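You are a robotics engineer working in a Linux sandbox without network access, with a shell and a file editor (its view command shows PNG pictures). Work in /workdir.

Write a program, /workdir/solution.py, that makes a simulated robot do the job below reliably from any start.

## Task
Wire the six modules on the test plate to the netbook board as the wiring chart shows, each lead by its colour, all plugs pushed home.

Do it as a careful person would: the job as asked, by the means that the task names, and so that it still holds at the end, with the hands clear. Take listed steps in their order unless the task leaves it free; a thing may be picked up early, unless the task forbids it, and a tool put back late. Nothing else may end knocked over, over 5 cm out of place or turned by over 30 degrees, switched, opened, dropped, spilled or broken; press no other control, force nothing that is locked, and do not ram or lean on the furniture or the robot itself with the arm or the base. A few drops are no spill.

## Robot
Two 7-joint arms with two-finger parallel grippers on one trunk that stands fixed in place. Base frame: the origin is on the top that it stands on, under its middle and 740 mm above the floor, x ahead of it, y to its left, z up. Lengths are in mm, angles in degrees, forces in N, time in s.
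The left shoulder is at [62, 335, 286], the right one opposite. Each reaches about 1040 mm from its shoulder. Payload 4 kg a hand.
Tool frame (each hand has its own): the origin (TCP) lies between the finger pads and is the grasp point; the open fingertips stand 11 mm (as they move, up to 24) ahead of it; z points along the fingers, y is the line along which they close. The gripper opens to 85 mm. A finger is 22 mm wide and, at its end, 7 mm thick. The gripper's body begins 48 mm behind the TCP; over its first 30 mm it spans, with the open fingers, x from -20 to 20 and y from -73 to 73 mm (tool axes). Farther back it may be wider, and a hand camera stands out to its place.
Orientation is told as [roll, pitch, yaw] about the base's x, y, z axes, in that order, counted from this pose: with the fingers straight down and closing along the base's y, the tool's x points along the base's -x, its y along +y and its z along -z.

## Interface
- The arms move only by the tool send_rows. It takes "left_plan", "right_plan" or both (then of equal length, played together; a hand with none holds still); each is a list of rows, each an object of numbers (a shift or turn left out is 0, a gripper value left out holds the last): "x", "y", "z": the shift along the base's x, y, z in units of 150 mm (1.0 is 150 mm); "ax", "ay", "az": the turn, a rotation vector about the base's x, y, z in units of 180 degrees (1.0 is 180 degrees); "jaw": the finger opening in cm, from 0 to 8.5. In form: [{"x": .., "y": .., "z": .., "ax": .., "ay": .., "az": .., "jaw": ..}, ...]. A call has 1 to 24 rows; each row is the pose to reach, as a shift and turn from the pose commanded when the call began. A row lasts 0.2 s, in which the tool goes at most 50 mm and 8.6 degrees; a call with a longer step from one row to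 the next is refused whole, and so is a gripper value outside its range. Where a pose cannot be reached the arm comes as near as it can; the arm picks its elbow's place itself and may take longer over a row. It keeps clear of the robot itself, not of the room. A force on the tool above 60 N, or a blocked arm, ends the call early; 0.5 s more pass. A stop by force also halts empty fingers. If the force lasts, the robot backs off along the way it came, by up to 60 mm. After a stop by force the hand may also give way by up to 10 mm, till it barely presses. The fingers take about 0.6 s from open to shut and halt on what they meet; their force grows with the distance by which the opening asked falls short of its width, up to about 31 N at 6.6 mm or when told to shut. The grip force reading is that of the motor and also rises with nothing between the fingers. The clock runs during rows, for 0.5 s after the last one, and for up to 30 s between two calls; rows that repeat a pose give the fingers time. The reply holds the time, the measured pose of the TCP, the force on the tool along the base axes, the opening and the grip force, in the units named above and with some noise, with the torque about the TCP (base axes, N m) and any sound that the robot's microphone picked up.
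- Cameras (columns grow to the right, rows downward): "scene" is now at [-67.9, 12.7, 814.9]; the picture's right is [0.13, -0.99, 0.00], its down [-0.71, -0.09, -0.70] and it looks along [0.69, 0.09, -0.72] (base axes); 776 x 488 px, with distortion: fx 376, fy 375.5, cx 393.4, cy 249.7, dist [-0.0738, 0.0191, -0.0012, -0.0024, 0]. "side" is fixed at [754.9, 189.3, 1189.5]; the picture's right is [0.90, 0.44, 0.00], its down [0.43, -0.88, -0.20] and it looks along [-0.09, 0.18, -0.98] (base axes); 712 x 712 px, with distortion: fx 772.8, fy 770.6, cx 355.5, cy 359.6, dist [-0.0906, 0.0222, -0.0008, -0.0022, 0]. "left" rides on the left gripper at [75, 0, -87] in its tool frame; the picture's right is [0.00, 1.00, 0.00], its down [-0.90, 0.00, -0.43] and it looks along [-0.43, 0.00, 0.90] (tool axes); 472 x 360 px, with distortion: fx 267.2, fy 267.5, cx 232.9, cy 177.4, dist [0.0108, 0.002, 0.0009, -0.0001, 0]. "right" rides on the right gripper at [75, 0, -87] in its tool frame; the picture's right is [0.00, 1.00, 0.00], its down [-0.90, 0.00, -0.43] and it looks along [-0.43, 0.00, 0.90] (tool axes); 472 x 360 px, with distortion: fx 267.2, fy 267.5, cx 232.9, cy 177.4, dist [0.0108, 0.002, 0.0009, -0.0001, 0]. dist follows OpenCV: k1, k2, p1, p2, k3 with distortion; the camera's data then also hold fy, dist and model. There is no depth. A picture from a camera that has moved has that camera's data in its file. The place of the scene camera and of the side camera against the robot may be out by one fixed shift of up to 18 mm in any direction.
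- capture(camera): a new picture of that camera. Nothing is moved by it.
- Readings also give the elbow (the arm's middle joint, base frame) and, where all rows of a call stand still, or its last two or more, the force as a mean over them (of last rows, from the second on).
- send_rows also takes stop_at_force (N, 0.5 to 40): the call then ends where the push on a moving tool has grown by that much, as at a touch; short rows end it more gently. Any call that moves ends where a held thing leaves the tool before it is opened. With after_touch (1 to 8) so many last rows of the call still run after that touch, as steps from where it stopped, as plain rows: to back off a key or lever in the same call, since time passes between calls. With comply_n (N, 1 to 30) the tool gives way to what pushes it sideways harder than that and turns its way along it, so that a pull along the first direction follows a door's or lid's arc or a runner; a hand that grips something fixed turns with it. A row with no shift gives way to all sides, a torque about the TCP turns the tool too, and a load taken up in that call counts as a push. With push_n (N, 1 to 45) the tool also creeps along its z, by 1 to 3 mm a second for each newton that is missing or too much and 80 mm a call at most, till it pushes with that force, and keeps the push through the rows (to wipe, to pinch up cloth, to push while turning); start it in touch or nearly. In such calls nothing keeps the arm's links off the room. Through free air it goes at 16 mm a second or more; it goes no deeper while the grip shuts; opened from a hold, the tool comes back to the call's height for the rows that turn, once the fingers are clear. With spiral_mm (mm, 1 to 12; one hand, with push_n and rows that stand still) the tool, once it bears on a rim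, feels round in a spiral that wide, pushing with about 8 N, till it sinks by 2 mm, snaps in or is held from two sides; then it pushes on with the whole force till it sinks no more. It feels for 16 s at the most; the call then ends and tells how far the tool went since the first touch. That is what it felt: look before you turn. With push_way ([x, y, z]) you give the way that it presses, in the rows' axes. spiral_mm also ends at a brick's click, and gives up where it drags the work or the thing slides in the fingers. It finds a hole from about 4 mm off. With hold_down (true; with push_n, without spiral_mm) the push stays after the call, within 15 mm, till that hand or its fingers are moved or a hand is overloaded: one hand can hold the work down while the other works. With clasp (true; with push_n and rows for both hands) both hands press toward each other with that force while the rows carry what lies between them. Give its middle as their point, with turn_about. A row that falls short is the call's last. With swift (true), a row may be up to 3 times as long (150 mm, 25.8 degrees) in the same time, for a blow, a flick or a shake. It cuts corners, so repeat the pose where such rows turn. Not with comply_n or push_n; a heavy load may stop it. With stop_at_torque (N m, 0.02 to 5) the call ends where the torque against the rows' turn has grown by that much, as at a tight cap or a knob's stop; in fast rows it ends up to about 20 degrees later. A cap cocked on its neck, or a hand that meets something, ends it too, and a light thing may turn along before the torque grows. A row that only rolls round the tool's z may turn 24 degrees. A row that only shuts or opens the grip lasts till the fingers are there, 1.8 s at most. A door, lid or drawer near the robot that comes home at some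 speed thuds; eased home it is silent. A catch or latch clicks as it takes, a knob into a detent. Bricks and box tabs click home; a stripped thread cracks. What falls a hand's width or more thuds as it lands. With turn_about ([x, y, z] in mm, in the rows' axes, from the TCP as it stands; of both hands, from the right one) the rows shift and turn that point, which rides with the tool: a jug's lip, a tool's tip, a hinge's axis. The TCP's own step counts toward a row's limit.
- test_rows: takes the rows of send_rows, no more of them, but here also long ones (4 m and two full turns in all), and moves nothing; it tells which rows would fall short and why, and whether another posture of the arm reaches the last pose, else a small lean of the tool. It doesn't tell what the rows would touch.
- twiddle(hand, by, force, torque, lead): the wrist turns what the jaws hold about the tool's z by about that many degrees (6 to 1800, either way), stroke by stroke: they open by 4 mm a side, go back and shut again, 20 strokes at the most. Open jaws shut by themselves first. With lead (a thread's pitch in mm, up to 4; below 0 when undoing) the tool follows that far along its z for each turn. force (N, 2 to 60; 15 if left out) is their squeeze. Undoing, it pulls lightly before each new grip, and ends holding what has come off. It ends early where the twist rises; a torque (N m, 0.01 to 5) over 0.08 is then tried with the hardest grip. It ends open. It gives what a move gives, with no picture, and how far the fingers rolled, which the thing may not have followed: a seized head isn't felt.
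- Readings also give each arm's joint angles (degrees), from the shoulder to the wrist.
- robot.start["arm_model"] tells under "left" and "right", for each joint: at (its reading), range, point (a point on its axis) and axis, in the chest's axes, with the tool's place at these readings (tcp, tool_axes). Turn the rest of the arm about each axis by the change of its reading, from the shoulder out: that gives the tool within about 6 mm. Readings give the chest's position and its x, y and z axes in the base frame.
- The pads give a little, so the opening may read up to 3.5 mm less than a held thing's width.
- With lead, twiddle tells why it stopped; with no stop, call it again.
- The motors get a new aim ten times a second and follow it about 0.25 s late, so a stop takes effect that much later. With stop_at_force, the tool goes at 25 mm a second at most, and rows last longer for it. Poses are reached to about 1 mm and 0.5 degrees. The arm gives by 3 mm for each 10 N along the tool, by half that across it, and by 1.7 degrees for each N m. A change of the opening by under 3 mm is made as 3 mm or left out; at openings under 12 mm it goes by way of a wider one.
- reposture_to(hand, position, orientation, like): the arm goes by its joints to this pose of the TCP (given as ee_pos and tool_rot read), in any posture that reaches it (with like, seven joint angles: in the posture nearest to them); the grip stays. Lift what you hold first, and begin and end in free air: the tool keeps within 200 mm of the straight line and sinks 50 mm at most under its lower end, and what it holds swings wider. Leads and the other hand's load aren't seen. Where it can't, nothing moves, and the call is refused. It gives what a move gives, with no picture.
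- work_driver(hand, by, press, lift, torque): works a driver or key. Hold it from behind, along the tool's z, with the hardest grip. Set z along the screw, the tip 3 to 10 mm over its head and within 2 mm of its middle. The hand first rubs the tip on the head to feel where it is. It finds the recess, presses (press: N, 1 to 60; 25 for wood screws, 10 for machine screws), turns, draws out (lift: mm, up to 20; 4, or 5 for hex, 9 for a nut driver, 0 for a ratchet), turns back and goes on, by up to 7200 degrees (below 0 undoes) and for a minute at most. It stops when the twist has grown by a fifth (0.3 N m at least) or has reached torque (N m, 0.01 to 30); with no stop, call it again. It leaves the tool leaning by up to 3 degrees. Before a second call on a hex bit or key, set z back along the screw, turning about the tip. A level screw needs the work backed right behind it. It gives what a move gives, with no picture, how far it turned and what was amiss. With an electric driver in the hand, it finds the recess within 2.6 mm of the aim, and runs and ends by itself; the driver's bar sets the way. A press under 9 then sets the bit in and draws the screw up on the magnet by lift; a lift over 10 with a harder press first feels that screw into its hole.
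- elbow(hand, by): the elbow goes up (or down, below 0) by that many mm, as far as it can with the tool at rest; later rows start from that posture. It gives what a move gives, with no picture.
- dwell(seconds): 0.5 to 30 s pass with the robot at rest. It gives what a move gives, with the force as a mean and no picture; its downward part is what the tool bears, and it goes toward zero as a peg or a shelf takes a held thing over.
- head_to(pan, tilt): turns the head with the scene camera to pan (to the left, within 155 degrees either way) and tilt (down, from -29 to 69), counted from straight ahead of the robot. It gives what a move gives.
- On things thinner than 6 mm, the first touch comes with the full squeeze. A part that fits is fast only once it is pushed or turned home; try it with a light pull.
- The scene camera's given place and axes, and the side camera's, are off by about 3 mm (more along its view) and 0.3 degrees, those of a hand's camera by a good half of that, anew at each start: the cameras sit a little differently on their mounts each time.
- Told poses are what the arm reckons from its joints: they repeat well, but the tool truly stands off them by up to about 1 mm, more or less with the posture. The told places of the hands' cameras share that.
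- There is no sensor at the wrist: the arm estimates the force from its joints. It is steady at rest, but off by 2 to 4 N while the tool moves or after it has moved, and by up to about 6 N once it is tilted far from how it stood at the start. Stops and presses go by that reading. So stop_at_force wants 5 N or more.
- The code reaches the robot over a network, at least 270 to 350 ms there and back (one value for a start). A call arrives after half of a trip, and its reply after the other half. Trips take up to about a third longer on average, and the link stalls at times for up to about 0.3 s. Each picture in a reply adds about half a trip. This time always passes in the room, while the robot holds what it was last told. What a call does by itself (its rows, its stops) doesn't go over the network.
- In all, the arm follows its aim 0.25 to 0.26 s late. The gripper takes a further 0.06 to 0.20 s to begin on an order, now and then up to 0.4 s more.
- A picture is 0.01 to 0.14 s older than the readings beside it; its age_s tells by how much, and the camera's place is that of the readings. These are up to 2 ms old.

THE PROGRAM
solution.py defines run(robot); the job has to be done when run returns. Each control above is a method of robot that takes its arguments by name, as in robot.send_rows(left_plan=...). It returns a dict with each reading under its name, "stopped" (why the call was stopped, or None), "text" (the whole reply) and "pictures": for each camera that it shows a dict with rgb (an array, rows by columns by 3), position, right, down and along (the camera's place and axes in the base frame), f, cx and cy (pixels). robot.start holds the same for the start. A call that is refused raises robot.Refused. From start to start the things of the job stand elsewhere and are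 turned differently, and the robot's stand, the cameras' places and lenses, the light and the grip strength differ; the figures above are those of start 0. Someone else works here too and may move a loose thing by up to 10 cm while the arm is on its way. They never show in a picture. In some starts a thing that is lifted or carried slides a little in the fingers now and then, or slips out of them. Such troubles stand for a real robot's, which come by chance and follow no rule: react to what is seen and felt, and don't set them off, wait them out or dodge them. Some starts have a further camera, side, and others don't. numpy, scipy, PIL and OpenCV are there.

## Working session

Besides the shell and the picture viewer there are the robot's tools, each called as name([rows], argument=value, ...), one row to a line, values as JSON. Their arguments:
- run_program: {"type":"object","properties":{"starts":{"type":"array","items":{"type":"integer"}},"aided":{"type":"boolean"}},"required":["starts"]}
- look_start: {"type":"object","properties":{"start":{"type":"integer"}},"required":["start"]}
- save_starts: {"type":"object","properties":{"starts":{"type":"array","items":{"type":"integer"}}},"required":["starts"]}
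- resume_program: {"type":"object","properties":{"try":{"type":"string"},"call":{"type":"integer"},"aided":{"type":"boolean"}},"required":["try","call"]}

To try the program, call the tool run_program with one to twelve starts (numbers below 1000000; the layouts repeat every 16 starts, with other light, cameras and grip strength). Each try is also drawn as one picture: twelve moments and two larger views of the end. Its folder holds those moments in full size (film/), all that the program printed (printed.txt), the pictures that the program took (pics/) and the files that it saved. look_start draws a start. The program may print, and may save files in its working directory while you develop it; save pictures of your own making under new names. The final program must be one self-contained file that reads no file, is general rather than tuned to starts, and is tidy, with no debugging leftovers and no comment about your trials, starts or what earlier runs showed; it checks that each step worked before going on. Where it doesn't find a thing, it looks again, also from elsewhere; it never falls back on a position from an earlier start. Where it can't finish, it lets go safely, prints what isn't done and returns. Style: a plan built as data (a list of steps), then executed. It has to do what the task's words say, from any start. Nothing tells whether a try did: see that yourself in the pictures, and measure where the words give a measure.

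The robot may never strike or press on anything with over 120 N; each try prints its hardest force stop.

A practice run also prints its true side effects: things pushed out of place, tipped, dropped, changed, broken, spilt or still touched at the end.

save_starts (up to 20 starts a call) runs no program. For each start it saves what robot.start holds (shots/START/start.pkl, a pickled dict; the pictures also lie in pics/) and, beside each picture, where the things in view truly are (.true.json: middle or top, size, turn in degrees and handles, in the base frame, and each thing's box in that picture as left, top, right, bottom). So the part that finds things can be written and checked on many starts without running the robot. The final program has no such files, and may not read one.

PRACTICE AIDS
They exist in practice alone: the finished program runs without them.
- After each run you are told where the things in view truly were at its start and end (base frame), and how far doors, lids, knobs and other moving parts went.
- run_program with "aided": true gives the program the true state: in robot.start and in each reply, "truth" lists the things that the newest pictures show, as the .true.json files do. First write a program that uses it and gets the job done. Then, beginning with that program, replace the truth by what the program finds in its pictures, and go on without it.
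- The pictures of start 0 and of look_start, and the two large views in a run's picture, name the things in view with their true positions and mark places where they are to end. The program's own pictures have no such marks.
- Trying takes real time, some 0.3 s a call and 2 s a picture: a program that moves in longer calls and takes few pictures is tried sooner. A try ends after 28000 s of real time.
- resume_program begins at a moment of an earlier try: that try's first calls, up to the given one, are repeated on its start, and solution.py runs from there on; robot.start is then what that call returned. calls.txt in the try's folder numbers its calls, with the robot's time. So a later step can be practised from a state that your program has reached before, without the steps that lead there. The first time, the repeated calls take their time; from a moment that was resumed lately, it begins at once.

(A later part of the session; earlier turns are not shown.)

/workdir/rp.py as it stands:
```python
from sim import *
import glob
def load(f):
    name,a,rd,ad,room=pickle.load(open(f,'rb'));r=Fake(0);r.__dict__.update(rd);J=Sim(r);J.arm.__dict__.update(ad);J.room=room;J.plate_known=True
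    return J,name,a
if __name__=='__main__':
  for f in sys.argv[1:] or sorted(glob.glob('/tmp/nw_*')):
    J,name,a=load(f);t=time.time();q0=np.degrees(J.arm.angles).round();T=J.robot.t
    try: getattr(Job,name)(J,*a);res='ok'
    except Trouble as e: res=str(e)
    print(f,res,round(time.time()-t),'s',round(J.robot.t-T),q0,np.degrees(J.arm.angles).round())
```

```bash
cd /workdir && cat src/e_job.py
```

```text
# ---------------------------------------------------------------- the work

PUSH_TOUCH, PUSH_SLIDE = 3, 6                   # N at a touch, and while the tip slides over a socket
PUSH_FEEL, PUSH_MOST = 14, 38                   # N to try for the hole, and at most in it
GIVE = 0.55                                     # mm that the arm gives for each N
SEARCH_LINES = (0, 2, -2, 4, -4, 6, -6, 8)      # where the tip feels for the hole, off the socket's middle
SEARCH_WIDTH = 4.5                              # how far it slides to either side on each line
PIVOT = 1.4                                     # degrees that a plug has turned in the fingers, per mm at its tip
CABLE_PLAY = 22                                 # how far a seated cable may be off its rough course
HANG = 215                                      # how far a lead hangs down from the hand
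HOME = Pose(np.array([-30, 0, 260]), 225, 0)
HEAD_PANS = (20, 50, -15, 80, -50)              # where the head looks for the plate, one after the other
CHART_VIEWS = ((-60, 85, 275), (20, 65, 290), (-100, 40, 300), (60, 30, 300))

# Views of the plate: the x (for the sockets) or y (for the plugs) that is looked at, and the hand's heading and lean.
SOCKET_VIEWS = ((-50, 270, -15), (50, 270, 5), (0, 270, 30), (0, 180, -15), (-30, 90, 0), (0, 180, 15))
INSPECTION_VIEWS = ((15, 270, 15), (0, 270, 5), (0, 90, 5), (-15, 90, 15))


def aloft(place):
    """A place at the height where a plug lies that has fallen on the plate."""
    return np.append(place[:2], BOARD_TOP)


class Job:
    def __init__(self, robot):
        self.robot, self.room = robot, Room()
        self.arm = Arm(robot, self.room)
        self.attempt, self.plate_known = 0, False
        self.free_ends = {}         # where a loose plug of each lead should be
        self.laid_anew = set()      # the leads that have been trailed twice

    def seated_ends(self, colour):
        return [name for name in self.room.wiring[colour] if name in self.room.seated]

    def kind(self, colour):
        return SOCKETS[self.room.wiring[colour][0]].kind

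    def planner(self, colour):
        return Planner(self.arm, self.room, colour)

    # -- moving

    def move(self, target, choices, jaw=None, speed=200, rules=(lambda pose: True,), then=()):
        """Goes to a pose by a clear way, under the first rule that leaves one; a choice lists poses to pass near.

        If no way keeps the arm poised, any will do; failing that, the hand swerves first, so that the wrist
        passes its dead point on another side."""
        arm = self.arm
        swerves = [[arm.pose._replace(heading=arm.pose.heading + swing).shifted(UP * 15)] for swing in (35, -35)]
        manners = [(True, []), *product([False], [[], *swerves])]
        for (poised, swerve), allowed, vias in product(manners, rules, choices):
            router = Router(arm, self.room, arm.jaw if jaw is None else jaw, allowed)
            for path in router.ways(swerve + vias, target, then, poised):
                return arm.steer(path, speed, jaw)
        raise Trouble("no clear way")

    def travel(self, target, jaw=None, speed=200):
        """Takes the empty hand to a pose, over the top if it is far."""
        start, target = self.arm.pose, self.arm.unwound(target)
        first, last = (pose.shifted(UP * max(190 - pose.place[2], 0)) for pose in (start, target))
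        middle = Pose((first.place + last.place) / 2, (first.heading + last.heading) / 2, -10)
        direct = norm(target.place - start.place) < 140 or min(start.place[2], target.place[2]) > 150
        self.move(target, [[]] * bool(direct) + [[first, last], [first, middle, last]], jaw, speed)

    def recentre(self):
        self.travel(HOME)
        self.arm.unwind()

    def let_go(self):
        """Sets down what the hand holds, and takes the hand up into the open."""
        arm = self.arm
        if arm.jaw == 0:
            router, pose, least = Router(arm, self.room, 30), arm.pose, [0, 5, 12, 12]
            while arm.gap > 1.5 and (router.margins(pose.shifted(-UP * 10), arm.posture(pose))[:4] > least).all():
                pose = pose.shifted(-UP * 10)
            arm.go(pose, speed=80)
            arm.go(jaw=arm.gap + 14, rest=4)
        if arm.pose.place[2] < 150:
            arm.go(arm.pose.shifted(UP * 30 - 40 * arm.pose.axes[:, 2]), speed=70)
        self.travel(HOME)
        arm.unwind(always=True)

    def persist(self, action, *arguments):
        """Does something; if that is blocked, tries again from higher up, more upright, and in the usual posture."""
        arm, troubles = self.arm, (Trouble, self.robot.Refused)
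        for rise in (0, 40, 80, 80):
            with suppress(*troubles):
                higher = arm.pose.shifted(UP * rise * (arm.pose.place[2] < 280))
                arm.go(higher._replace(lean=higher.lean * (1 - rise / 200)), speed=60)
            with suppress(*troubles):
                if rise and arm.pose.place[2] > 220:
                    arm.unwind(always=True)
            with suppress(*troubles):
                return action(*arguments)

    def recover(self):
        if self.plate_known:
            self.persist(self.let_go)

    def handiest(self, options):
        """The first of some lists of poses that is easy for the arm, or else the least hard."""
        def ease(poses):
            router = Router(self.arm, self.room, 85)
            margins = [router.margins(pose, self.arm.posture(pose)) for pose in map(self.arm.unwound, poses)]
            return np.min(margins - np.array([0, 0, 0, 0, CABLE_PLAY, 0, 0]), initial=25)

        return max(options, key=ease)

    def view_from(self, pose):
        """A picture from a pose; when a step is tried again, from a little elsewhere."""
        if self.attempt:
            elsewhere = way(100 * self.attempt) + UP / 3
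            pose, = self.handiest([pose.shifted(reach * elsewhere)] for reach in (24, -24, 0))
        self.travel(pose, jaw=85)
        return self.arm.look()

    # -- finding things

    def find_plate(self):
        arm = self.arm
        arm.use_frame(Frame())
        arm.go(arm.pose.shifted(UP * max(320 - arm.pose.place[2], 0)))
        picture = self.robot.start["pictures"]["scene"]
        if self.attempt:
            self.robot.head_to(pan=HEAD_PANS[self.attempt - 1], tilt=45)
            picture = self.robot.capture(camera="scene")["pictures"]["scene"]
        arm.use_frame(Frame(*find_board(View(picture, arm.frame, on_hand=False), (550, 0), (550, 900))))
        arm.go(arm.unwound(Pose(np.array([-30, 20, 320]), 270, -10)))
        arm.use_frame(arm.frame.moved(*find_board(arm.look(), (0, 0), 250)))
        self.plate_known = True

    def read_chart(self):
        self.arm.go(Pose(np.array(CHART_VIEWS[self.attempt]), 270, -58))
        self.room.chart, self.room.wiring = read_chart(self.arm.look())
        self.recentre()

    def calibrate(self):
        middle = UP * SOCKET_TOP
        views = [self.view_from(Pose.viewing(middle + [x, 0, 0], 235, heading, lean, 12))
                 for x, heading, lean in SOCKET_VIEWS]
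        frame, self.arm.mount = register(views, self.arm.frame)
        self.arm.use_frame(frame)

    def survey_bench(self):
        for side in (1, -1):
            self.survey(side, COLOURS[0])

    def note_leads(self, view, middle, half):
        """Notes where leads lie on the bare bench."""
        grid = level_grid(middle, half, 1, 3)
        rgb, seen = view.sample(grid), view.shows(grid) & self.room.free_in(view)(grid)
        for colour in COLOURS:
            if self.room.seated & set(self.room.wiring[colour]):
                self.room.lying.pop(colour, None)
                continue
            there = ((colour_share(rgb, colour, 0.3) > 0.6) & seen).astype(np.uint8)
            _, labels, stats, _ = cv2.connectedComponentsWithStats(there)
            there &= (stats[:, cv2.CC_STAT_AREA] > 120)[labels]
            depth = cv2.distanceTransform(there, cv2.DIST_L2, 3)
            ridge = (depth > 0) & (depth >= cv2.dilate(depth, np.ones((3, 3))))
            radius = np.where(depth[ridge] > 4.5, depth[ridge] - 0.7, 1.8)
            balls = np.column_stack([grid[ridge][:, :2], np.minimum(radius, 4), radius])[::2]
            old = self.room.lying.get(colour, np.zeros((0, 4)))
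            unseen = ~(view.shows(old[:, :3]) & (abs(old[:, :2] - middle[:2]) < half).all(1))
            self.room.lying[colour] = np.vstack([old[unseen], balls])

    def survey(self, side, colour):
        """Looks over the bench on one side of the plate; gives the plugs of a colour that lie there."""
        middle = np.array([285 * side, 45, 0])
        view = self.view_from(Pose.viewing(middle, 350, 180, -20 if side > 0 else -10, 15))
        self.note_leads(view, middle, (135, 250))
        return spot_plugs([view], colour, self.kind(colour), middle, (135, 250), [5], self.room.free_in(view))

    def look_near(self, place, colour):
        """The plugs of a colour round a place on the bench, or round a place above it, wherever they lie."""
        outward = bearing(place) + 180
        pose, = self.handiest([Pose.viewing(place, 290, outward + swing, lean, 10)]
                              for swing in (0, 40, -40, 80, -80) for lean in (-20, 0, -40))
        view = self.view_from(pose)
        self.note_leads(view, place, 130)
        if place[2] <= PLATE_TOP:
            return spot_plugs([view], colour, self.kind(colour), place, 130, [place[2]], self.room.free_in(view))
        plugs = spot_plugs([view], colour, self.kind(colour), place, 130, [place[2]], anywhere)
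        return [plug for plug in plugs if is_plug(view, colour, self.kind(colour), plug)]

    def search(self, colour):
        """The loose plugs of a colour, look by look: first where its lead was last put or seen, then all over."""
        if colour in self.free_ends:
            yield self.look_near(self.free_ends[colour], colour)
        side = 1 if self.room.lying.get(colour, np.zeros((0, 4)))[:, 0].sum() >= 0 else -1
        yield self.survey(side, colour)
        yield self.survey(-side, colour)
        for place in product((-90, 90), (170, 30, -110)):
            yield self.look_near(aloft(place), colour)

    def close_poses(self, plug, grip):
        """Two close views of a plug, from either side of its line."""
        middles = (Pose.viewing(plug.middle, distance, grip.pose.heading + swing, lean, -2)
                   for distance, swing, lean in product((200, 235), (0, 25, -25), (grip.pose.lean, -42, -25)))
        return self.handiest([pose.shifted(side * way(plug.heading + 90)) for side in (35, -35)] for pose in middles)

    def measure(self, plug, colour, grip):
        """A plug's pose from two close views."""
        kind = self.kind(colour)
        views = [self.view_from(pose) for pose in self.close_poses(plug, grip)]
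        self.note_leads(views[1], plug.middle, 60)
        found = spot_plugs(views, colour, kind, plug.middle, 50, (4, 8, 13, 19, 26), anywhere)
        if not found:
            raise Trouble("the plug is not where it was seen")
        guess = min(found, key=lambda other: norm(other.middle - plug.middle))
        rolls = (0, 90) if kind == "flat" else (0,)
        fits = [fit_plug(views, colour, kind, guess._replace(roll=roll)) for roll in rolls]
        plug, misfit = min(fits, key=lambda fit: fit[1])
        if misfit > MISFIT_MOST:
            raise Trouble("what was seen is not shaped like a plug")
        rest = ground(plug.middle) + (SHAPES[kind].wide if abs(plug.roll) > 45 else SHAPES[kind].thick) / 2
        raised = np.clip((plug.middle[2] - rest - 3) / 3, 0, 1)     # a plug that is not clearly raised lies flat
        middle = plug.middle - UP * (1 - raised) * (plug.middle[2] - rest)
        return plug._replace(middle=middle, pitch=raised * plug.pitch)

    # -- picking a plug up

    def grasp(self, grip):
        self.travel(grip.pose.shifted(UP * 30), jaw=grip.jaw, speed=120)
        self.arm.go(grip.pose.shifted(UP * 4), speed=70)
        self.arm.settle(grip.pose, grip.middle)
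        self.close_on(grip)

    def close_on(self, grip):
        self.arm.go(jaw=0, rest=4)
        self.check_hold(grip)

    def holds(self, grip):
        return self.arm.jaw == 0 and abs(self.arm.gap - grip.width) <= 2

    def check_hold(self, grip):
        if not self.holds(grip):
            raise Trouble("the plug is not in the fingers")

    # -- putting a plug in

    def push(self, grip, idle, rim=np.inf):
        """Pushes the held plug down, yielding to side forces, till it snaps in or stalls.

        Gives how deep the tip got, and whether it is in the hole."""
        arm, touched = self.arm, np.inf
        while True:
            depth, force = SOCKET_TOP - arm.placed(grip.tip)[2], arm.force - idle
            if force[2] > PUSH_TOUCH:
                touched = min(touched, depth)
            entered = arm.snapped or depth > min(touched + 1, rim + 2.5)
            if arm.snapped or depth > 24 or force[2] > (PUSH_MOST if entered else PUSH_FEEL):
                return depth, entered
            aside = GIVE * force * [1, 1, 0] * (touched < np.inf)
            arm.go(arm.pose.shifted(aside - UP * 2.5), speed=30, slack=40)

    def is_caught(self, grip):
        """Eases the push, and tells whether the tip is held from both sides."""
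        arm, places = self.arm, []
        arm.go(arm.actual, speed=40, slack=40)
        middle = arm.pose
        for side in () if arm.snapped else (4, -4, 0):
            arm.go(middle.shifted(side * way(middle.heading + 90)), speed=15, rest=2, slack=40)
            places.append(arm.placed(grip.tip))
        return arm.snapped or norm(places[0] - places[1]) < 4

    def find_hole(self, grip, colour, entry):
        """Pushes the held plug into the socket under it; where the tip meets the rim, slides it to and fro.

        A tip that is off its place has mostly turned in the fingers, so the hand leans to make up for that.
        Gives whether the tip is in the hole."""
        def is_clear(lean):
            return any(other == entry for _, other in plan.entries(entry.socket, grip._replace(slant=lean)))

        arm, plan, idle = self.arm, self.planner(colour), self.arm.force
        rim, entered = self.push(grip, idle)
        for index, along in enumerate(SEARCH_LINES):
            if entered:
                break
            lean = next(filter(is_clear, grip.slant + PIVOT * along * np.array([1, 0.5])), grip.slant)
            height = arm.pose.at(grip.tip)[2] + GIVE * ((arm.force - idle)[2] - PUSH_SLIDE)
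            tip = mouth(entry.socket) * [1, 1, 0] + along * way(entry.heading) + UP * height
            line = arm.unwound(Pose.putting(grip.tip, tip, entry.heading, lean))
            side = SEARCH_WIDTH * way(entry.heading + 90) * (-1) ** index
            arm.go(line, speed=30, slack=40)
            arm.go(line.shifted(side), line.shifted(-side), line, speed=6, slack=40)
            depth, entered = self.push(grip, idle, rim)
            rim = min(rim, depth)
        return entered and self.is_caught(grip)

    def insert(self, grip, colour, entry):
        """Pushes the held plug home; if it sticks half way, takes it afresh; if that fails too, lifts it off."""
        def upright(height):
            return arm.unwound(Pose.putting(grip.tip, mouth(entry.socket) + UP * height, entry.heading, grip.slant))

        arm = self.arm
        arm.settle(upright(11), grip.tip)
        self.check_hold(grip)
        arm.snapped = False
        with suppress(Trouble):
            regrips = 2 if self.find_hole(grip, colour, entry) else 0
            while regrips and not arm.snapped:
                regrips -= 1
                arm.go(jaw=grip.width + 10, rest=3)
                arm.settle(upright(-4), grip.tip)
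                self.close_on(grip)
                self.push(grip, arm.force, -np.inf)
                arm.go(arm.actual, speed=40, slack=40)
        if not arm.snapped:
            arm.go(arm.pose.shifted(UP * 35), upright(40), speed=40, slack=40)
            raise Trouble("the plug does not go home")
        self.room.seated.add(entry.socket)
        self.withdraw(grip)

    def withdraw(self, grip):
        """Opens the fingers and draws them back along their length; more upright, if the chart is behind the hand."""
        arm = self.arm
        arm.go(jaw=grip.width + 10, rest=3)
        along, steep = (arm.pose.shifted(-70 * arm.pose._replace(lean=lean).axes[:, 2]) for lean in (arm.pose.lean, 22))
        arm.go(along if arm.room_along([along])[-1] > 4 else steep, speed=70)

    def unplug(self, colour, cable_heading):
        """Pulls out the end of a lead that is in, best from the side opposite its cable; gives the grip on it."""
        arm, plan, (socket,) = self.arm, self.planner(colour), self.seated_ends(colour)
        grips = [plain_grip(plan.kind, slant, play=10) for slant in SLANTS]
        grip, entry = chosen(
            (cost + (grip.slant - SLANTS[0]) / 10 + (wrap(entry.heading - cable_heading) / 40) ** 2, (grip, entry))
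            for grip in grips for cost, entry in plan.entries(socket, grip))
        tip = mouth(socket) + UP * (SEATED - SOCKET_TOP - BODY / 2 - SHAPES[plan.kind].tip)
        pose = plan.upright(grip, tip, entry.heading)
        self.room.trail = np.zeros((0, 3))
        self.travel(pose.shifted(UP * 60), jaw=grip.jaw, speed=120)
        arm.settle(pose, grip.middle)
        arm.go(jaw=0, rest=4)
        arm.go(pose.shifted(UP * 45), speed=20, slack=40)
        if arm.popped or self.holds(grip):
            self.room.seated.remove(socket)
        arm.popped = False
        self.check_hold(grip)
        return grip

    # -- the two ends of a lead

    def carry(self, toward, path):
        """Draws a lead up by the held plug, toward where it lies, and takes it, hanging, to the start of a path."""
        def away(pose):
            return min(norm((pose.place - end)[:2]) for end in (start, target.place))

        def off_bench(pose):
            return pose.place[2] > min(away(pose) * 1.4, height - 45) - 30

        def over_cables(pose):
            in_reach = tall[tall[:, 2] + 15 > pose.place[2] - HANG]
            gap = level_gap(in_reach, pose.place + 30 * way(pose.heading))
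            return off_bench(pose) and (away(pose) < 30 or gap > 45)

        start, target, tall, height = self.arm.pose.place, path[0], self.room.tall(), 340 if self.room.seated else 290
        lifted = Pose(np.append((start + toward)[:2], height), self.arm.pose.heading, -20)
        over = target._replace(place=np.append(target.place[:2] * 0.9, height - 15))
        middle = Pose((lifted.place + over.place) / 2, (lifted.heading + over.heading) / 2, 0)
        choices = [[lifted, over], [lifted, middle, over]]
        self.move(target, choices, speed=150, rules=(over_cables, off_bench), then=path[1:])
        self.arm.go(speed=80, rest=5)

    def set_down(self, grip, pose):
        """Lowers the held plug on to the bench, which its tip may touch early, and lets it go."""
        arm = self.arm
        arm.go(pose, speed=60, slack=40)
        arm.go(jaw=grip.width + 10, rest=3, slack=40)
        arm.go(pose.shifted(UP * 50), speed=80)

    def lay_aside(self, colour, grip, toward):
        """Lays a lead out on the bare bench, if the hand still holds it."""
        if not self.holds(grip):
            return
        path = self.planner(colour).aside(grip)
        self.carry(toward * (self.arm.pose.place[2] < 150), path)
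        self.arm.steer(path[1:-1], speed=80)
        self.free_ends[colour] = path[-1].at(grip.middle)
        self.room.lying[colour] = balls_at([pose.place * [1, 1, 0] for pose in path], 2)
        self.set_down(grip, path[-1])

    def seat_first(self, colour, grip, toward):
        """Takes the held plug to a socket of its lead, so that the other end trails on the bench, and pushes it home.

        Where that does not work, the lead is laid aside."""
        arm, plan = self.arm, self.planner(colour)
        try:
            lay = chosen([plan.lay(grip)])
            path = plan.lay_path(grip, lay)
            self.carry(toward, path)
            arm.steer(path[1:], speed=80)
            self.free_ends[colour] = landing(lay).middle
            self.insert(grip, colour, lay.entry)
            self.room.trail = trailing(lay.entry.socket, self.free_ends[colour])
        except Trouble:
            self.persist(self.lay_aside, colour, grip, toward)
            raise

    def first_end(self, colour):
        self.recentre()
        for plugs in self.search(colour):
            plan = self.planner(colour)
            cost, choice = best((cost, (plug, grip)) for plug in plugs for cost, grip in [plan.first(plug)])
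            if cost < np.inf:
                break
        else:
            raise Trouble("no plug of the lead is seen where it can be gripped")
        with self.room.trying(choice[0].middle):
            plug = self.measure(choice[0], colour, choice[1])
            grip = chosen([self.planner(colour).first(plug)])
            self.grasp(grip)
            self.arm.go(self.arm.pose.shifted(UP * 50 - way(plug.heading) * 15), speed=100)
            self.seat_first(colour, grip, -110 * way(plug.heading))

    def trailing_end(self, colour, first, socket):
        """The plug that trails from a first socket, with a grip for it; None if it is not to be had."""
        place = self.free_ends.setdefault(colour, aloft(mouth(socket)))
        for place in (place, aloft((place + mouth(first)) / 2), aloft((mouth(socket) + mouth(first)) / 2)):
            plugs = [plug for plug in self.look_near(place, colour)
                     if 45 < norm((plug.middle - mouth(first))[:2]) < CABLE + 45]
            plan = self.planner(colour)
            cost, choice = best((cost, (plug, way_in[0])) for plug in plugs
                                for cost, way_in in [plan.second(plug, first, socket)] if cost < np.inf)
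            if choice:
                return choice
        return None

    def lay_anew(self, colour, first):
        """Takes the first end out and trails the lead again; if the cable may be round a finger, lays it aside."""
        place = self.free_ends.pop(colour)
        self.room.failures.append(place)
        cable_heading = bearing(place - mouth(first))
        grip = self.unplug(colour, cable_heading)
        self.laid_anew ^= {colour}
        if colour in self.laid_anew and abs(wrap(self.arm.pose.heading - cable_heading)) < 70:
            self.seat_first(colour, grip, np.zeros(3))
        else:
            self.persist(self.lay_aside, colour, grip, np.zeros(3))

    def second_end(self, colour):
        first, socket = sorted(self.room.wiring[colour], key=lambda name: name not in self.room.seated)
        choice = self.trailing_end(colour, first, socket)
        if choice is None:
            self.lay_anew(colour, first)
            raise Trouble("the free end had to be laid out anew")
        self.room.trail = trailing(first, choice[0].middle)
        with self.room.trying(choice[0].middle):
            plug = self.measure(choice[0], colour, choice[1])
            grip, entry = chosen([self.planner(colour).second(plug, first, socket)])
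            self.grasp(grip)
        self.room.trail = np.zeros((0, 3))
        self.free_ends[colour] = plug.middle
        self.bring_over(grip, first, entry)
        try:
            self.insert(grip, colour, entry)
        except Trouble:
            if self.holds(grip):
                self.bring_over(grip, first, entry, back=True)
            raise
        del self.free_ends[colour]

    def bring_over(self, grip, first, entry, back=False):
        """Takes the held plug from the bench to its socket, or puts it back, with its cable slack all the way."""
        def tip_at(share):
            return foot + share * across + UP * (20 + np.sqrt(max(120 ** 2 - norm(share * across) ** 2, 35 ** 2)))

        def upright(tip):
            return arm.unwound(Pose.putting(grip.tip, tip, entry.heading, grip.slant))

        arm = self.arm
        foot, across = mouth(first) * [1, 1, 0], mouth(entry.socket) - mouth(first)
        out, over = way(bearing(grip.pose.place - foot)), upright(tip_at(1))
        stops = [grip.pose.shifted(UP * 3), grip.pose.shifted(UP * 50 - out * 25),
                 Pose.putting(grip.middle, foot + 80 * out + UP * 140, grip.pose.heading, -20),
                 Pose.putting(grip.middle, foot + 0.25 * across + UP * 150, over.heading, -5),
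                 upright(tip_at(0.6)), over, upright(mouth(entry.socket) + UP * 18)]
        _, lifted, *vias, above, end = stops[::-1] if back else stops
        most = max(175, *(cable_needed(first, grip, pose) + 4 for pose in (lifted, above)))
        arm.go(lifted, speed=80)
        self.move(above, [vias], speed=130, rules=[lambda pose: cable_needed(first, grip, pose) < most], then=[end])
        if back:
            self.set_down(grip, end)
        else:
            arm.go(end, speed=80)

    def effort(self, colour, after=()):
        """What it will cost to wire a lead once some others are wired; at most as much as a detour."""
        if self.seated_ends(colour):
            return 0
        room = copy(self.room)
        room.seated = room.seated.union(*(room.wiring[other] for other in after))
        room.lying = {other: balls for other, balls in room.lying.items() if other not in after}
        return min(Planner(self.arm, room, colour).lay(plain_grip(self.kind(colour), SLANTS[0]))[0], DETOUR)

    def has_room(self, colour):
        return self.effort(colour) < DETOUR

    def wire(self, colour):
        if not self.seated_ends(colour):
            self.first_end(colour)
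        if len(self.seated_ends(colour)) == 1:
            self.second_end(colour)

    # -- checking

    def inspect(self):
        """Looks the plate over from four sides; a socket that mostly shows bare has lost its plug."""
        self.arm.popped = False
        views = [self.view_from(Pose.viewing(UP * SOCKET_TOP + [0, y, 0], 270, heading, lean, 12))
                 for y, heading, lean in INSPECTION_VIEWS]
        for name in sorted(self.room.seated):
            votes = [is_bare(view, name) for view in views]
            if votes.count(True) >= max(votes.count(False), 1):
                self.room.seated.remove(name)
```

```bash
cd /workdir && cat src/d_job.py src/f_run.py; cat src/a_base.py
```

```text
# ---------------------------------------------------------------- choosing how

Grip = namedtuple("Grip", "pose jaw slant middle width tip")    # middle, tip: the plug's, in the tool's frame
Entry = namedtuple("Entry", "socket heading")
Lay = namedtuple("Lay", "entry trail overshoot")
FINGER_LOW = 1.2                                                # how far the fingers stay off the bench
BEND_RADIUS = 15
SLANTS = (32, 38, 44, 50)                                       # of the fingers against a plug that is to go in
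STEEP_SLANTS = (65, 90, 115)                                    # against one that is only to be laid elsewhere
DETOUR = 12                                                     # the cost of laying a lead elsewhere first
TRAIL_LENGTH = 196                                              # how far from its socket a trailed plug comes to lie
LAY_PATH = ((180, 182), (172, 155), (145, 110), (100, 75), (0, 52))     # the held tip: out from the socket, and up
ASIDE_PATH = ((250, 275), (130, 140), (30, 15), (0, 0))                 # the hand: back from where it lets go, and up


def plug_axis(slant):
    """A held plug's axis in the tool's frame; it slants from the fingers toward the camera."""
    return turn("y", slant) @ UP


def grip_for(plug, kind, slant, skew=0, play=14):
    """The grip that has the fingers' lower corners beside a plug, turned off its line by skew."""
    width = SHAPES[kind].thick if abs(plug.roll) > 45 else SHAPES[kind].wide
    square = Pose(None, plug.heading + 180, slant + plug.pitch - 90)
    corner = plug.middle + (9.5 - 22 * np.sin(np.radians(slant))) * plug.axes[:, 0]
    square = Pose.putting([-11, 0, 24], corner - UP * 6, *square[1:])
    corners = square.at(np.array([[-11, 0, 24], [11, 0, 24]]))
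    square = square.shifted(UP * max(0, *(ground(corner) + FINGER_LOW - corner[2] for corner in corners)))
    middle = (plug.middle - square.place) @ square.axes
    return Grip(Pose.putting(middle, plug.middle, square.heading + skew, square.lean), width + play + abs(skew) / 2.5,
                slant, middle, width, middle + plug_axis(slant) * (BODY / 2 + SHAPES[kind].tip))


def cable_needed(socket, grip, pose):
    """How much cable it takes from a seated plug to the held one, with the bends at both ends."""
    back = -pose.axes @ plug_axis(grip.slant)
    root = mouth(socket) * [1, 1, 0] + UP * (SEATED + BODY / 2 + RELIEF)
    chord = pose.at(grip.middle) + back * (BODY / 2 + RELIEF) - root
    bends = np.arccos(np.array([UP, -back]) @ chord / norm(chord))
    return norm(chord) + BEND_RADIUS * (bends - np.sin(bends)).sum()


def lying(place, heading, kind):
    return Plug(place * [1, 1, 0] + UP * SHAPES[kind].thick / 2, heading, 0, 0)


def landing(lay):
    """How the free end comes to lie; where the hand is turned against the trail, the cable bows."""
    twist, socket = wrap(lay.trail - lay.entry.heading), lay.entry.socket
    place = mouth(socket) + way(lay.trail - twist / 4) * (TRAIL_LENGTH - abs(twist) / 3.5)
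    return lying(place, lay.trail + 0.45 * twist, SOCKETS[socket].kind)


def plain_grip(kind, slant, play=14):
    """The grip on a plug that lies flat on the bench."""
    return grip_for(lying(np.array([2 * PLATE_HALF[0], 0, 0]), 0, kind), kind, slant, play=play)


def best(options):
    """The cheapest of some pairs of cost and choice; the choice is None if no cost is finite."""
    return min([(np.inf, None), *options], key=lambda option: option[0])


def cheapest(options, surcharge):
    """Like best, with a further cost for each choice that is worked out only where it can matter."""
    found = np.inf, None
    for cost, choice in sorted(options, key=lambda option: option[0]):
        if cost < found[0] - 0.2:
            found = best([found, (cost + surcharge(choice), choice)])
    return found


def chosen(options):
    cost, choice = best(options)
    if cost == np.inf:
        raise Trouble("the hand has no room")
    return choice


class Planner:
    """Weighs grips, ways into a socket and places for the free end against the room as it is."""

    def __init__(self, arm, room, colour):
        self.arm, self.room, self.colour = arm, room, colour
        self.kind = SOCKETS[room.wiring[colour][0]].kind
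        self.hard, self.cables, self.loose = room.hard(), room.cables(), room.loose(but=colour)

    def upright(self, grip, tip, heading):
        """The pose that has the held plug upright with its tip at a place."""
        return self.arm.unwound(Pose.putting(grip.tip, tip, heading, grip.slant))

    def cost(self, poses, jaw, hard):
        """Infinite for poses out of reach or in touch with something hard; else more, the tighter they are."""
        postures = [self.arm.posture(pose) for pose in poses]
        reach = min(posture.margin for posture in postures)
        if reach < 5:
            return np.inf
        gap = min(min(clearance(pose, jaw, hard), self.room.room_for(pose, jaw, posture, self.arm.shoulder) - 5)
                  for pose, posture in zip(poses, postures))
        brush = max(10 - min(clearance(pose, jaw, self.cables) for pose in poses), 0)
        return np.inf if gap < 1 else max(25 - reach, 0) / 10 + max(8 - gap, 0) / 3 + brush / 10

    def grip(self, plug, slant, hard):
        options = []
        for skew in sorted(range(-50, 51, 10), key=abs):
            for play in (14, 9, 6):
                grip = grip_for(plug, self.kind, slant, skew, play)
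                grip = grip._replace(pose=self.arm.unwound(grip.pose))
                crowding = sum(max(1 - clearance(grip.pose, jaw, self.loose), 0) for jaw in (grip.jaw, grip.width))
                cost = self.cost([grip.pose, grip.pose.shifted(UP * 60)], grip.jaw, hard) + 2 * crowding
                options.append((cost + (skew / 14) ** 2 + (14 - play) ** 2 / 25, grip))
                if cost < 1 or self.arm.posture(grip.pose).margin < 5:
                    break
            if best(options)[0] < 0.5:
                break
        cost, grip = best(options)
        return cost + self.room.ill_luck(plug.middle), grip

    def first(self, plug):
        """The best grip on a plug of a lead that lies loose, counting what can be done with it next."""
        grips = [(cost + (slant - SLANTS[0]) / 10, grip)
                 for slant in SLANTS + STEEP_SLANTS for cost, grip in [self.grip(plug, slant, self.hard)]]
        return cheapest(grips, lambda grip: min(self.lay(grip)[0], DETOUR))

    def aside(self, grip):
        """The path that lays a hanging lead out beside the plate, with the held plug where it is easily gripped."""
        options = []
        for side, x, y, heading in product((-1, 1), range(220, 341, 40), range(-140, 261, 40), range(0, 360, 30)):
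            plug = lying(np.array([side * x, y, 0]), heading, self.kind)
            course = plug.middle - np.outer(np.arange(-20, 260, 20), way(heading))
            if not self.room.free(course).all():
                continue
            easy = grip_for(plug, self.kind, SLANTS[0])
            cost = self.cost([self.arm.unwound(easy.pose)], easy.jaw, self.hard) + self.room.ill_luck(plug.middle)
            if cost == np.inf:
                continue
            cost += max(25 - self.room.gap_at(course[:4], self.colour), 0) / 2
            cost += max(15 - self.room.gap_at(course, self.colour), 0) / 8
            cost += norm(plug.middle - self.arm.pose.place) / 300
            down = self.arm.unwound(Pose.putting(grip.middle, plug.middle + UP * 2, heading + 180, grip.slant - 90))
            path = [down.shifted(UP * up - back * way(heading)) for back, up in ASIDE_PATH]
            path[0] = path[0]._replace(lean=min(down.lean / 2, 0))
            options.append((cost + self.cost(path, grip.width + 14, self.hard), path))
        return chosen(options)

    def entries(self, socket, grip, *beside):
        """The headings with which a held plug can go into a socket, beside plugs yet to come, with their costs."""
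        return self.entries_for(socket, grip.slant, grip.width, tuple(grip.tip.round(1)), beside)

    @lru_cache
    def entries_for(self, socket, slant, width, tip, beside):
        headings = range(0, 360, 15)
        if self.kind == "flat":
            headings = (90, 270) if width == SHAPES["flat"].wide else (0, 180)
        hard = np.vstack([self.hard, *map(seated_plug, beside)])
        hard = hard[norm(hard[:, :2] - mouth(socket)[:2]) > 14]
        options = []
        for heading in headings:
            poses = [self.arm.unwound(Pose.putting(np.array(tip), mouth(socket) + UP * height, heading, slant))
                     for height in (-SHAPES[self.kind].tip, 50)]
            options.append((self.cost(poses, width + 10, hard), Entry(socket, heading)))
        return [option for option in options if option[0] < np.inf]

    def second(self, plug, first, socket):
        """The best grip on a plug that trails from a first socket, together with the way into its own."""
        options, hard = [], np.vstack([self.hard, seated_plug(first)])
        for slant in SLANTS[1:] + SLANTS[:1]:
            slant_cost = max((slant - SLANTS[1]) / 20, (SLANTS[1] - slant) / 3)
            grip_cost, grip = self.grip(plug, slant, hard) if slant_cost < best(options)[0] else (np.inf, None)
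            if grip_cost < np.inf:
                grip_cost += max(8 - clearance(grip.pose, grip.jaw, balls_at(trailing(first, plug.middle), 2)), 0) / 6
                grip_cost += max(35 - clearance(grip.pose.shifted(UP * 30), grip.jaw, self.room.wired()), 0) / 8
                cost, entry = cheapest(self.entries(socket, grip, first), lambda entry: abs(
                    self.upright(grip, mouth(socket), entry.heading).heading - grip.pose.heading) / 200)
                options.append((slant_cost + grip_cost + cost, (grip, entry)))
        return best(options)

    def lay_path(self, grip, lay):
        foot = mouth(lay.entry.socket) * [1, 1, 0]
        return [self.upright(grip, foot + way(lay.trail) * (out - lay.overshoot) + UP * up, lay.entry.heading)
                for out, up in LAY_PATH]

    def trails(self, grip):
        """The ways to fill a first socket and trail the other end over the bench, with their costs."""
        tall = self.room.tall()
        for socket in self.room.wiring[self.colour]:
            for trail in range(0, 360, 5):
                course = mouth(socket) + np.outer(np.arange(20, 150, 10), way(trail))
                crossing = max(25 - level_gap(tall, course), 0) / 4
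                options = []
                for cost, entry in self.entries(socket, grip):
                    twist = abs(wrap(trail - entry.heading)) / (40 if self.kind == "flat" else 60)
                    space = self.space(landing(Lay(entry, trail, 0))) if twist <= 1 else 0
                    cost += crossing + twist ** 2 / 2 + max(22 - space, 0) / 4
                    if space > 2:
                        options += [(cost, Lay(entry, trail, 30)), (cost + 1, Lay(entry, trail, 0))]
                yield cheapest(options, lambda lay: self.cost(self.lay_path(grip, lay)[::2], grip.width, self.hard))

    def space(self, plug):
        return self.room.gap_at(plug.middle + np.outer(range(-26, 27, 13), way(plug.heading)), self.colour)

    @lru_cache(512)
    def picking_up(self, lay):
        """What it will cost to take up the trailed end and put it in, even if it strays a little."""
        plug, first = landing(lay), lay.entry.socket
        socket, = set(self.room.wiring[self.colour]) - {first}
        cost = self.second(plug, first, socket)[0]
        if cost == np.inf:
            return cost
        strays = [plug._replace(middle=plug.middle + side * way(plug.heading + 90)) for side in (10, -10)]
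        return cost + sum(np.clip(self.second(stray, first, socket)[0] - cost, 0, 6) for stray in strays) / 3

    def lay(self, grip):
        """Which socket to fill first, and where to trail the other end."""
        return cheapest(self.trails(grip) if grip.slant in SLANTS else [], self.picking_up)


# ---------------------------------------------------------------- the plan

Step = namedtuple("Step", "words action tries arguments ready", defaults=((), lambda job: True))
ROUNDS = 4

PREPARATION = [
    Step("find the plate", Job.find_plate, 1 + len(HEAD_PANS)),
    Step("read the chart", Job.read_chart, len(CHART_VIEWS)),
    Step("measure the sockets", Job.calibrate, 4),
    Step("look the bench over", Job.survey_bench, 3),
]
INSPECTION = Step("look the plugs over", Job.inspect, 3)


def wiring_plan(job):
    """Flat plugs leave the hand least choice and go first, in the easiest order; then the rest, front to back."""
    def strain(order):
        return sum(effort(colour, frozenset(order[:index])) ** 2 for index, colour in enumerate(order))

    effort = lru_cache(job.effort)
    wiring = job.room.wiring
    colours = sorted(wiring, key=lambda colour: [SOCKETS[name].y for name in reversed(wiring[colour])])
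    flat = min(permutations(colour for colour in colours if job.kind(colour) == "flat"), key=strain)
    return [Step(f"wire the {colour} lead", Job.wire, 8, (colour,), Job.has_room)
            for colour in [*flat, *(colour for colour in colours if colour not in flat)]]


def carry_out(job, step):
    """Carries a step out, and lets go and tries again where it fails; gives whether it is done."""
    job.room.failures.clear()
    for job.attempt in range(step.tries):
        try:
            step.action(job, *step.arguments)
            return True
        except (Trouble, job.robot.Refused) as trouble:
            print(f"Trying to {step.words}: {trouble}")
            job.recover()
            if job.arm.popped:
                break
    return False


def execute(job, plan):
    """Carries a plan out, unless a plug is heard coming out; a step that is not ready lets later ones go first."""
    waiting = list(plan)
    while waiting and not job.arm.popped:
        step = next((step for step in waiting if step.ready(job, *step.arguments)), waiting[0])
        waiting.remove(step)
        carry_out(job, step)


def run(robot):
    job = Job(robot)
    for step in PREPARATION:
        if not carry_out(job, step):
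            print(f"Not done: could not {step.words}; nothing is wired.")
            return
    for _ in range(ROUNDS):
        execute(job, wiring_plan(job))
        carry_out(job, INSPECTION)
        if job.room.seated == set(SOCKETS):
            break
    job.recover()
    for colour, pair in job.room.wiring.items():
        for socket in set(pair) - job.room.seated:
            print(f"Not done: the {colour} lead is not in {socket}.")
"""Wire the six modules of the test plate to the netbook board, as the wiring chart shows.

The left arm does the work. It finds the plate, reads the chart, and then, lead by lead, picks
one plug up with the fingers slanted along it, lays the other end on a free part of the bench,
pushes the first plug home, and does the same with the second.

Lengths are in mm and angles in degrees. Unless said otherwise, places are in the plate's frame:
the origin is on the bench under the plate's middle, x runs from CAMERA to FAN, y toward the chart.
"""
from collections import namedtuple
from contextlib import contextmanager, suppress
from copy import copy
from functools import lru_cache
from itertools import islice, permutations, product, takewhile

import cv2
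import numpy as np
from scipy.optimize import least_squares
from scipy.spatial.transform import Rotation

# ---------------------------------------------------------------- the parts

Socket = namedtuple("Socket", "x y kind")
MODULES = {
    "CAMERA": Socket(-100, 72, "flat"), "FAN": Socket(100, 72, "barrel"),
    "SPEAKER": Socket(-100, 0, "jack"), "DRIVE": Socket(100, 0, "flat"),
    "TOUCHPAD": Socket(-100, -72, "flat"), "CHARGER": Socket(100, -72, "barrel"),
}
BOARD = {
    "A": Socket(-32, 58, "barrel"), "B": Socket(32, 58, "barrel"),
    "C": Socket(-32, 0, "flat"), "D": Socket(32, 0, "flat"),
    "E": Socket(-32, -58, "jack"), "F": Socket(32, -58, "flat"),
}
SOCKETS = {**MODULES, **BOARD}
SOCKET_TOP = 30.4
PLATE_HALF, PLATE_TOP = (170, 115), 9
BOARD_HALF, BOARD_TOP = (49, 86), 14
BENCH = (-385, 415, -203, 500)      # the free top round the plate: left, right, front, back

Shape = namedtuple("Shape", "wide thick tip bevel")
SHAPES = {"flat": Shape(17, 9, 9, 0.8), "barrel": Shape(11, 11, 10, 2.0), "jack": Shape(11, 11, 14, 2.0)}
BODY, RELIEF, CABLE = 26, 10, 215   # lengths of a plug's body, of its strain relief and of a cable
SEATED = 42.0                       # height of the body's middle when a plug is home

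HUES = {"red": 0, "orange": 23, "yellow": 47, "green": 137, "blue": 222}
COLOURS = list(HUES) + ["white"]
MISFIT_MOST = 0.33                  # of a plug's model to a picture of it

CHART_SIZE, CHART_LEAN = (420, 300), 60
CHART_SCALE, CHART_MIDDLE = 1.1, 130    # the chart draws the sockets to this scale, this far up

UP = np.array([0.0, 0.0, 1.0])
TOOL_DOWN = np.diag([-1.0, 1.0, -1.0])
CAMERA_PLACE = np.array([75.0, 0.0, -87.0])
CAMERA_AXIS = np.array([-0.431, 0.0, 0.902])


class Trouble(Exception):
    """A step did not work out."""


# ---------------------------------------------------------------- geometry

def turn(axis, degrees):
    c, s = np.cos(np.radians(degrees)), np.sin(np.radians(degrees))
    if axis == "x":
        return np.array([[1, 0, 0], [0, c, -s], [0, s, c]])
    if axis == "y":
        return np.array([[c, 0, s], [0, 1, 0], [-s, 0, c]])
    return np.array([[c, -s, 0], [s, c, 0], [0, 0, 1]])


def way(heading):
    return turn("z", heading)[:, 0]


def bearing(vector):
    return np.degrees(np.arctan2(vector[1], vector[0]))


def wrap(degrees):
    return (degrees + 180) % 360 - 180


def norm(vector):
    return np.linalg.norm(vector, axis=-1)


def mouth(name):
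    return np.array([SOCKETS[name].x, SOCKETS[name].y, SOCKET_TOP])


def ground(place):
    """The height of what a thing lies on: the board, the plate or the bench."""
    levels = (BOARD_HALF, BOARD_TOP), (PLATE_HALF, PLATE_TOP)
    return next((top for half, top in levels if (abs(place[:2]) < half).all()), 0)


class Frame:
    """A frame that stands in the robot's base frame."""

    def __init__(self, origin=(0, 0, 0), axes=np.eye(3)):
        self.origin, self.axes = np.array(origin, float), np.array(axes)

    def inside(self, place, axes):
        return (np.asarray(place, float) - self.origin) @ self.axes, self.axes.T @ axes

    def moved(self, shift, axes):
        return Frame(self.origin + self.axes @ shift, self.axes @ axes)


class Plug(namedtuple("Plug", "middle heading pitch roll")):
    """A loose plug: its body's middle, where its tip points, how far that dips, and its roll."""

    @property
    def axes(self):
        return turn("z", self.heading) @ turn("y", self.pitch) @ turn("x", self.roll)
```

```bash
cd /workdir && cat sim.py fake.py; cat /tmp/q.py
```

```text
# offline dry run of the planning and routing over the layouts, with stand-ins for vision and contact
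from fake import *
import sys,time,traceback,io,contextlib
exec(open('dev.py').read());VERB[0]=0
Job.note=lambda *a,**k:None
from charts import *
LAY=pickle.load(open('layouts.pkl','rb'))
class Sim(Job):
    def view_from(s,pose): s.travel(pose,jaw=85)
    def check_hold(s,g): pass
    def holds(s,g): return s.arm.jaw==0
    def insert(s,g,c,e):
        LAND[0]=LAST[0];return Job.insert(s,g,c,e)
    def note_leads(s,*a): s.room.lying={c:np.vstack([balls_at(np.linspace(v[0].middle,v[1].middle,40)*[1,1,.4],2)]+[balls_at([p.middle+way(p.heading)*k for k in (-8,0,8)],SHAPES[s.kind(c)].wide/2) for p in v]) for c,v in s.plugs.items() if len(v)==2}
    def measure(s,plug,colour,grip):
        g=s.robot.rng;rough=plug._replace(middle=plug.middle+g.normal(0,3,3),heading=plug.heading+g.normal(0,4))
        for p in s.close_poses(rough,grip._replace(pose=grip.pose._replace(heading=grip.pose.heading+g.normal(0,4)))): s.view_from(p)
        return plug
    def grasp(s,grip):
        s.travel(grip.pose.shifted(UP*30),jaw=grip.jaw,speed=120);s.arm.go(grip.pose,speed=70);s.arm.jaw=0
    def push(s,grip,idle,rim=0): s.arm.go(s.arm.pose.shifted(-UP*20));s.arm.snapped=True;return 9,True
    def find_hole(s,*a):
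        if FAILS and FAILS.pop(): s.arm.go(s.arm.pose.shifted(-UP*12));return False
        return Job.find_hole(s,*a)
    def set_down(s,grip,pose): Job.set_down(s,grip,pose);DOWN[0]=pose.at(grip.middle),pose.heading+180;print('DOWN',DOWN[0][0].round(),round(DOWN[0][1]%360))
    def close_on(s,grip): s.arm.jaw=0
import lib,os
FAILS=[];DOWN=[None];MISS=os.environ.get('MISS');lib.is_plug=lambda *a:True
def dumping(name):
    f=getattr(Job,name)
    def g(s,*a,**k):
        a_=s.arm;r=s.robot;st=pickle.dumps((name,a,dict(r.__dict__,log=[],start={k:v for k,v in r.start.items() if k!='pictures'}),{k:v for k,v in a_.__dict__.items() if k not in('robot',)},s.room))
        try: return f(s,*a,**k)
        except Trouble:
            open(f'/tmp/nw_{name}_{CUR[0]}_{r.t:.0f}.pkl','wb').write(st);raise
    setattr(Sim,name,g)
CUR=[''];dumping('carry');dumping('bring_over')
LAND=[0];LAST=[0];_l=lib.landing
def ld(lay): LAST[0]=_l(lay);return LAST[0]
lib.landing=ld;lib.is_bare=lambda *a:False
ROB=[0];USED=[];_w=Router.ways
def ways(self,vias,target,then,poised):
    for p in _w(self,vias,target,then,poised):
        if not poised:
            st=[f.name for f in traceback.extract_stack()];u=next(x for x in st[::-1] if x not in('ways','move','travel','view_from','g','h','<listcomp>'));USED.append(u);print('LAX',u,self.arm.pose,target)
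        yield p
Router.ways=ways
def stats():
    r=ROB[0];Q=np.array([q for q,_ in r.log[60:]]);sw=np.array([r.c.swing(q) for q in Q])
    return f'q6min {np.degrees(Q[:,5].min()):.0f} q5max {np.degrees(abs(Q[:,4]).max()):.0f} sw {sw.min():.0f}..{sw.max():.0f} lax {USED}'
ASIDE=[];UNPLUG=os.environ.get('UNPLUG')
def one(n,seed):
    CUR[0]=f'{seed}_{n}';rng=np.random.default_rng(seed*100+n);r=Fake(n);r.rng=rng;ROB[0]=r;USED.clear();J=Sim(r);J.plate_known=True;arm=J.arm;arm.use_frame(Frame((624.49,394.13,-.2),turn('z',45.06)))
    J.room.wiring={'red': ('CHARGER', 'B'), 'orange': ('DRIVE', 'F'), 'yellow': ('FAN', 'A'), 'green': ('SPEAKER', 'E'), 'blue': ('TOUCHPAD', 'C'), 'white': ('CAMERA','D')}
    J.plugs={c:[lying(a,bearing(a-b),J.kind(c)),lying(b,bearing(b-a),J.kind(c))] for c,(a,b) in LAY[n].items()}
    J.plugs={c:[lying(p.middle+rng.normal(0,1.5,3),p.heading+rng.normal(0,2.5),J.kind(c)) for p in v] for c,v in J.plugs.items()}
    tips=np.array([p.middle+way(p.heading)*20 for v in J.plugs.values() for p in v])
    while 1:
        J.room.chart=np.array([rng.uniform(-90,110),rng.uniform(184,300),rng.uniform(-15,15)])
        if J.room.chart_gap(tips).min()>5 and J.room.chart[1]-abs(np.sin(np.radians(J.room.chart[2])))*210>165: break
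    if n in CHARTS: J.room.chart=np.array(CHARTS[n])+rng.normal(0,[2,2,.3])
    lib.spot_plugs=lambda v,c,k,m,h,*a:[p for p in J.plugs[c] if (abs(p.middle-m)[:2]<h).all()]
    arm.go(arm.pose.shifted(UP * max(320 - arm.pose.place[2], 0)));arm.go(arm.unwound(Pose(np.array([-30, 20, 320]), 270, -10)));J.recentre();J.note_leads()
    print('chart',J.room.chart.round())
    plan=wiring_plan(J);ASIDE.append("".join(x.arguments[0][0] for x in plan))
    while plan:
        step=next((x for x in plan if x.ready(J,*x.arguments)),None)
        if step is None: ASIDE.append('notready');step=plan[0]
        elif step is not plan[0]: ASIDE.append('later:'+plan[0].arguments[0])
        plan.remove(step);col=step.arguments[0];J.room.failures.clear()
        print('==',col)
        FAILS[:]=[1]*bool(MISS)
        for k in range(4):
            DOWN[0]=None
            try: J.first_end(col);break
            except Trouble as e:
                if DOWN[0] is None or k==3: raise
                'home' in str(e) or ASIDE.append(col+':'+str(e)[:12]);J.plugs[col]=[lying(*DOWN[0],J.kind(col))];J.recover()
        FAILS[:]=[1]*bool(MISS)
        if UNPLUG: J.lay_anew(col,J.seated_ends(col)[0]);J.room.failures=[];J.seated_ends(col) or print("ASIDE AFTER UNPLUG")
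        for k in range(3):
            p=LAND[0];J.plugs[col]=[lying(p.middle+rng.normal(0,6,3),p.heading+rng.normal(0,8),J.kind(col))];J.note_leads()
            try: J.second_end(col);break
            except Trouble as e:
                if 'anew' not in str(e) and 'home' not in str(e) or k==2: raise
                'home' in str(e) or ASIDE.append('anew:'+col);J.recover()
    J.inspect();J.recover()
    return r.t
if __name__=='__main__':
  seed=int(sys.argv[1])
  for n in map(int,sys.argv[2:]):
    f=io.StringIO();t=time.time()
    try:
        with contextlib.redirect_stdout(f): T=one(n,seed)
        res=f'ok {T:.0f}s cpu {time.time()-t:.0f} {ASIDE} {stats()}';ASIDE.clear()
    except Exception as e:
        res='FAIL '+repr(e)+' '+' < '.join(f'{x.name}:{x.lineno}' for x in traceback.extract_tb(e.__traceback__)[::-1][:4])
    L=[l for l in f.getvalue().split('\n') if 'dev' not in l and l]
    open(f'/tmp/sim{n}{MISS or ""}.txt','w').write(f.getvalue())
    print(n,res,'' if res[0]=='o' else L[0]+' '+[l for l in L if '==' in l][-1]+L[-1][:120],flush=True)
# offline kinematic stand-in for route tests
from lib import *
import pickle
class Fake:
    class Refused(Exception): pass
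    def __init__(s,n):
        s.start=pickle.load(open(f'shots/{n}/start.pkl','rb'));s.c=Chain(s.start);s.q=np.radians(s.start['left_joint angles']);s.t=0;s.rng=np.random.default_rng()
        a=Rotation.from_euler('xyz',s.start['left_tool_rot'],degrees=True)
        s.p=np.array(s.start['left_ee_pos'],float);s.R=a.as_matrix()@TOOL_DOWN;s.log=[]
    def test_rows(s,**k): return {'text':'ok'}
    def rep(s):
        p,R,P,_=s.c.forward(s.q)
        if norm(p-s.p)>6 or Rotation.from_matrix(R@s.R.T).magnitude()>.06: s.p,s.R=p,R
        return {'left_ee_pos':s.p,'left_tool_rot':Rotation.from_matrix(s.R@TOOL_DOWN).as_euler('xyz',degrees=True),'left_joint angles':np.degrees(s.q),'left_elbow':P[3],'stopped':None,'text':'','clock':round(s.t,1),'left_wrist_force':[0,0,0],'left_finger_gap':85}
    def send_rows(s,left_plan,**k):
        p0,R0=s.p,s.R
        for r in left_plan:
            s.p=p0+150*np.array([r['x'],r['y'],r['z']]);s.R=Rotation.from_rotvec(180*np.array([r['ax'],r['ay'],r['az']]),degrees=True).as_matrix()@R0
            s.q=s.c.step(s.c.step(s.q+s.rng.normal(0,.004,7),s.p,s.R),s.p,s.R);s.log.append((s.q,s.c.forward(s.q)[2][3]));s.t+=.2
        s.t+=.8
        return s.rep()
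    def elbow(s,**k):
        for i in range(200):
            tcp,tool,P,A=s.c.forward(s.q);J=np.hstack([np.cross(A,tcp-P)/300,A]).T;n=np.linalg.svd(J)[2][-1]
            g=np.cross(A[:3],P[3]-P[:3])[:,2]@n[:3];s.q=s.c.step(s.q+n*np.clip(g*.001,-.02,.02),s.p,s.R)
        return s.rep()
    def reposture_to(s,like,**k):
        if like[5]*s.q[5]<0 and abs(like[5])<20: raise s.Refused('no way there')
        print('      dev',norm(s.c.forward((s.q+np.radians(like))/2)[0]-s.c.forward(s.q)[0]).round(),'at z',s.p[2].round());s.q=np.radians(like);return s.rep()
import sys;sys.path.insert(0,'/workdir')
from rp import *
J,name,a=load(sys.argv[1]);J.arm.room=J.room
arm=J.arm
g=Arm.go
def go(s,*p,**k):
    try: g(s,*p,**k)
    finally: print('   go',s.pose.place.round(),round(s.pose.heading),round(s.pose.lean),np.degrees(s.angles).round(),'sw',round(s.chain.swing(s.angles)),'bend',round(s.usual(s.pose)[2]))
Arm.go=go
st=Arm.steer
def steer(s,poses,*a,**k):
    print('steer',*[(p.place.round(),round(p.heading),round(p.lean)) for p in poses])
    print('  foreseen',[(round(np.degrees(q.angles[4])),round(np.degrees(q.angles[5])),round(s.chain.swing(q.angles))) if q else 'T' for p,q in s.foresee(s.pose,s.angles,between([s.pose,*poses],25,7))]);st(s,poses,*a,**k)
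Arm.steer=steer
try: getattr(Job,name)(J,*a)
except Trouble as e: print(e)
```

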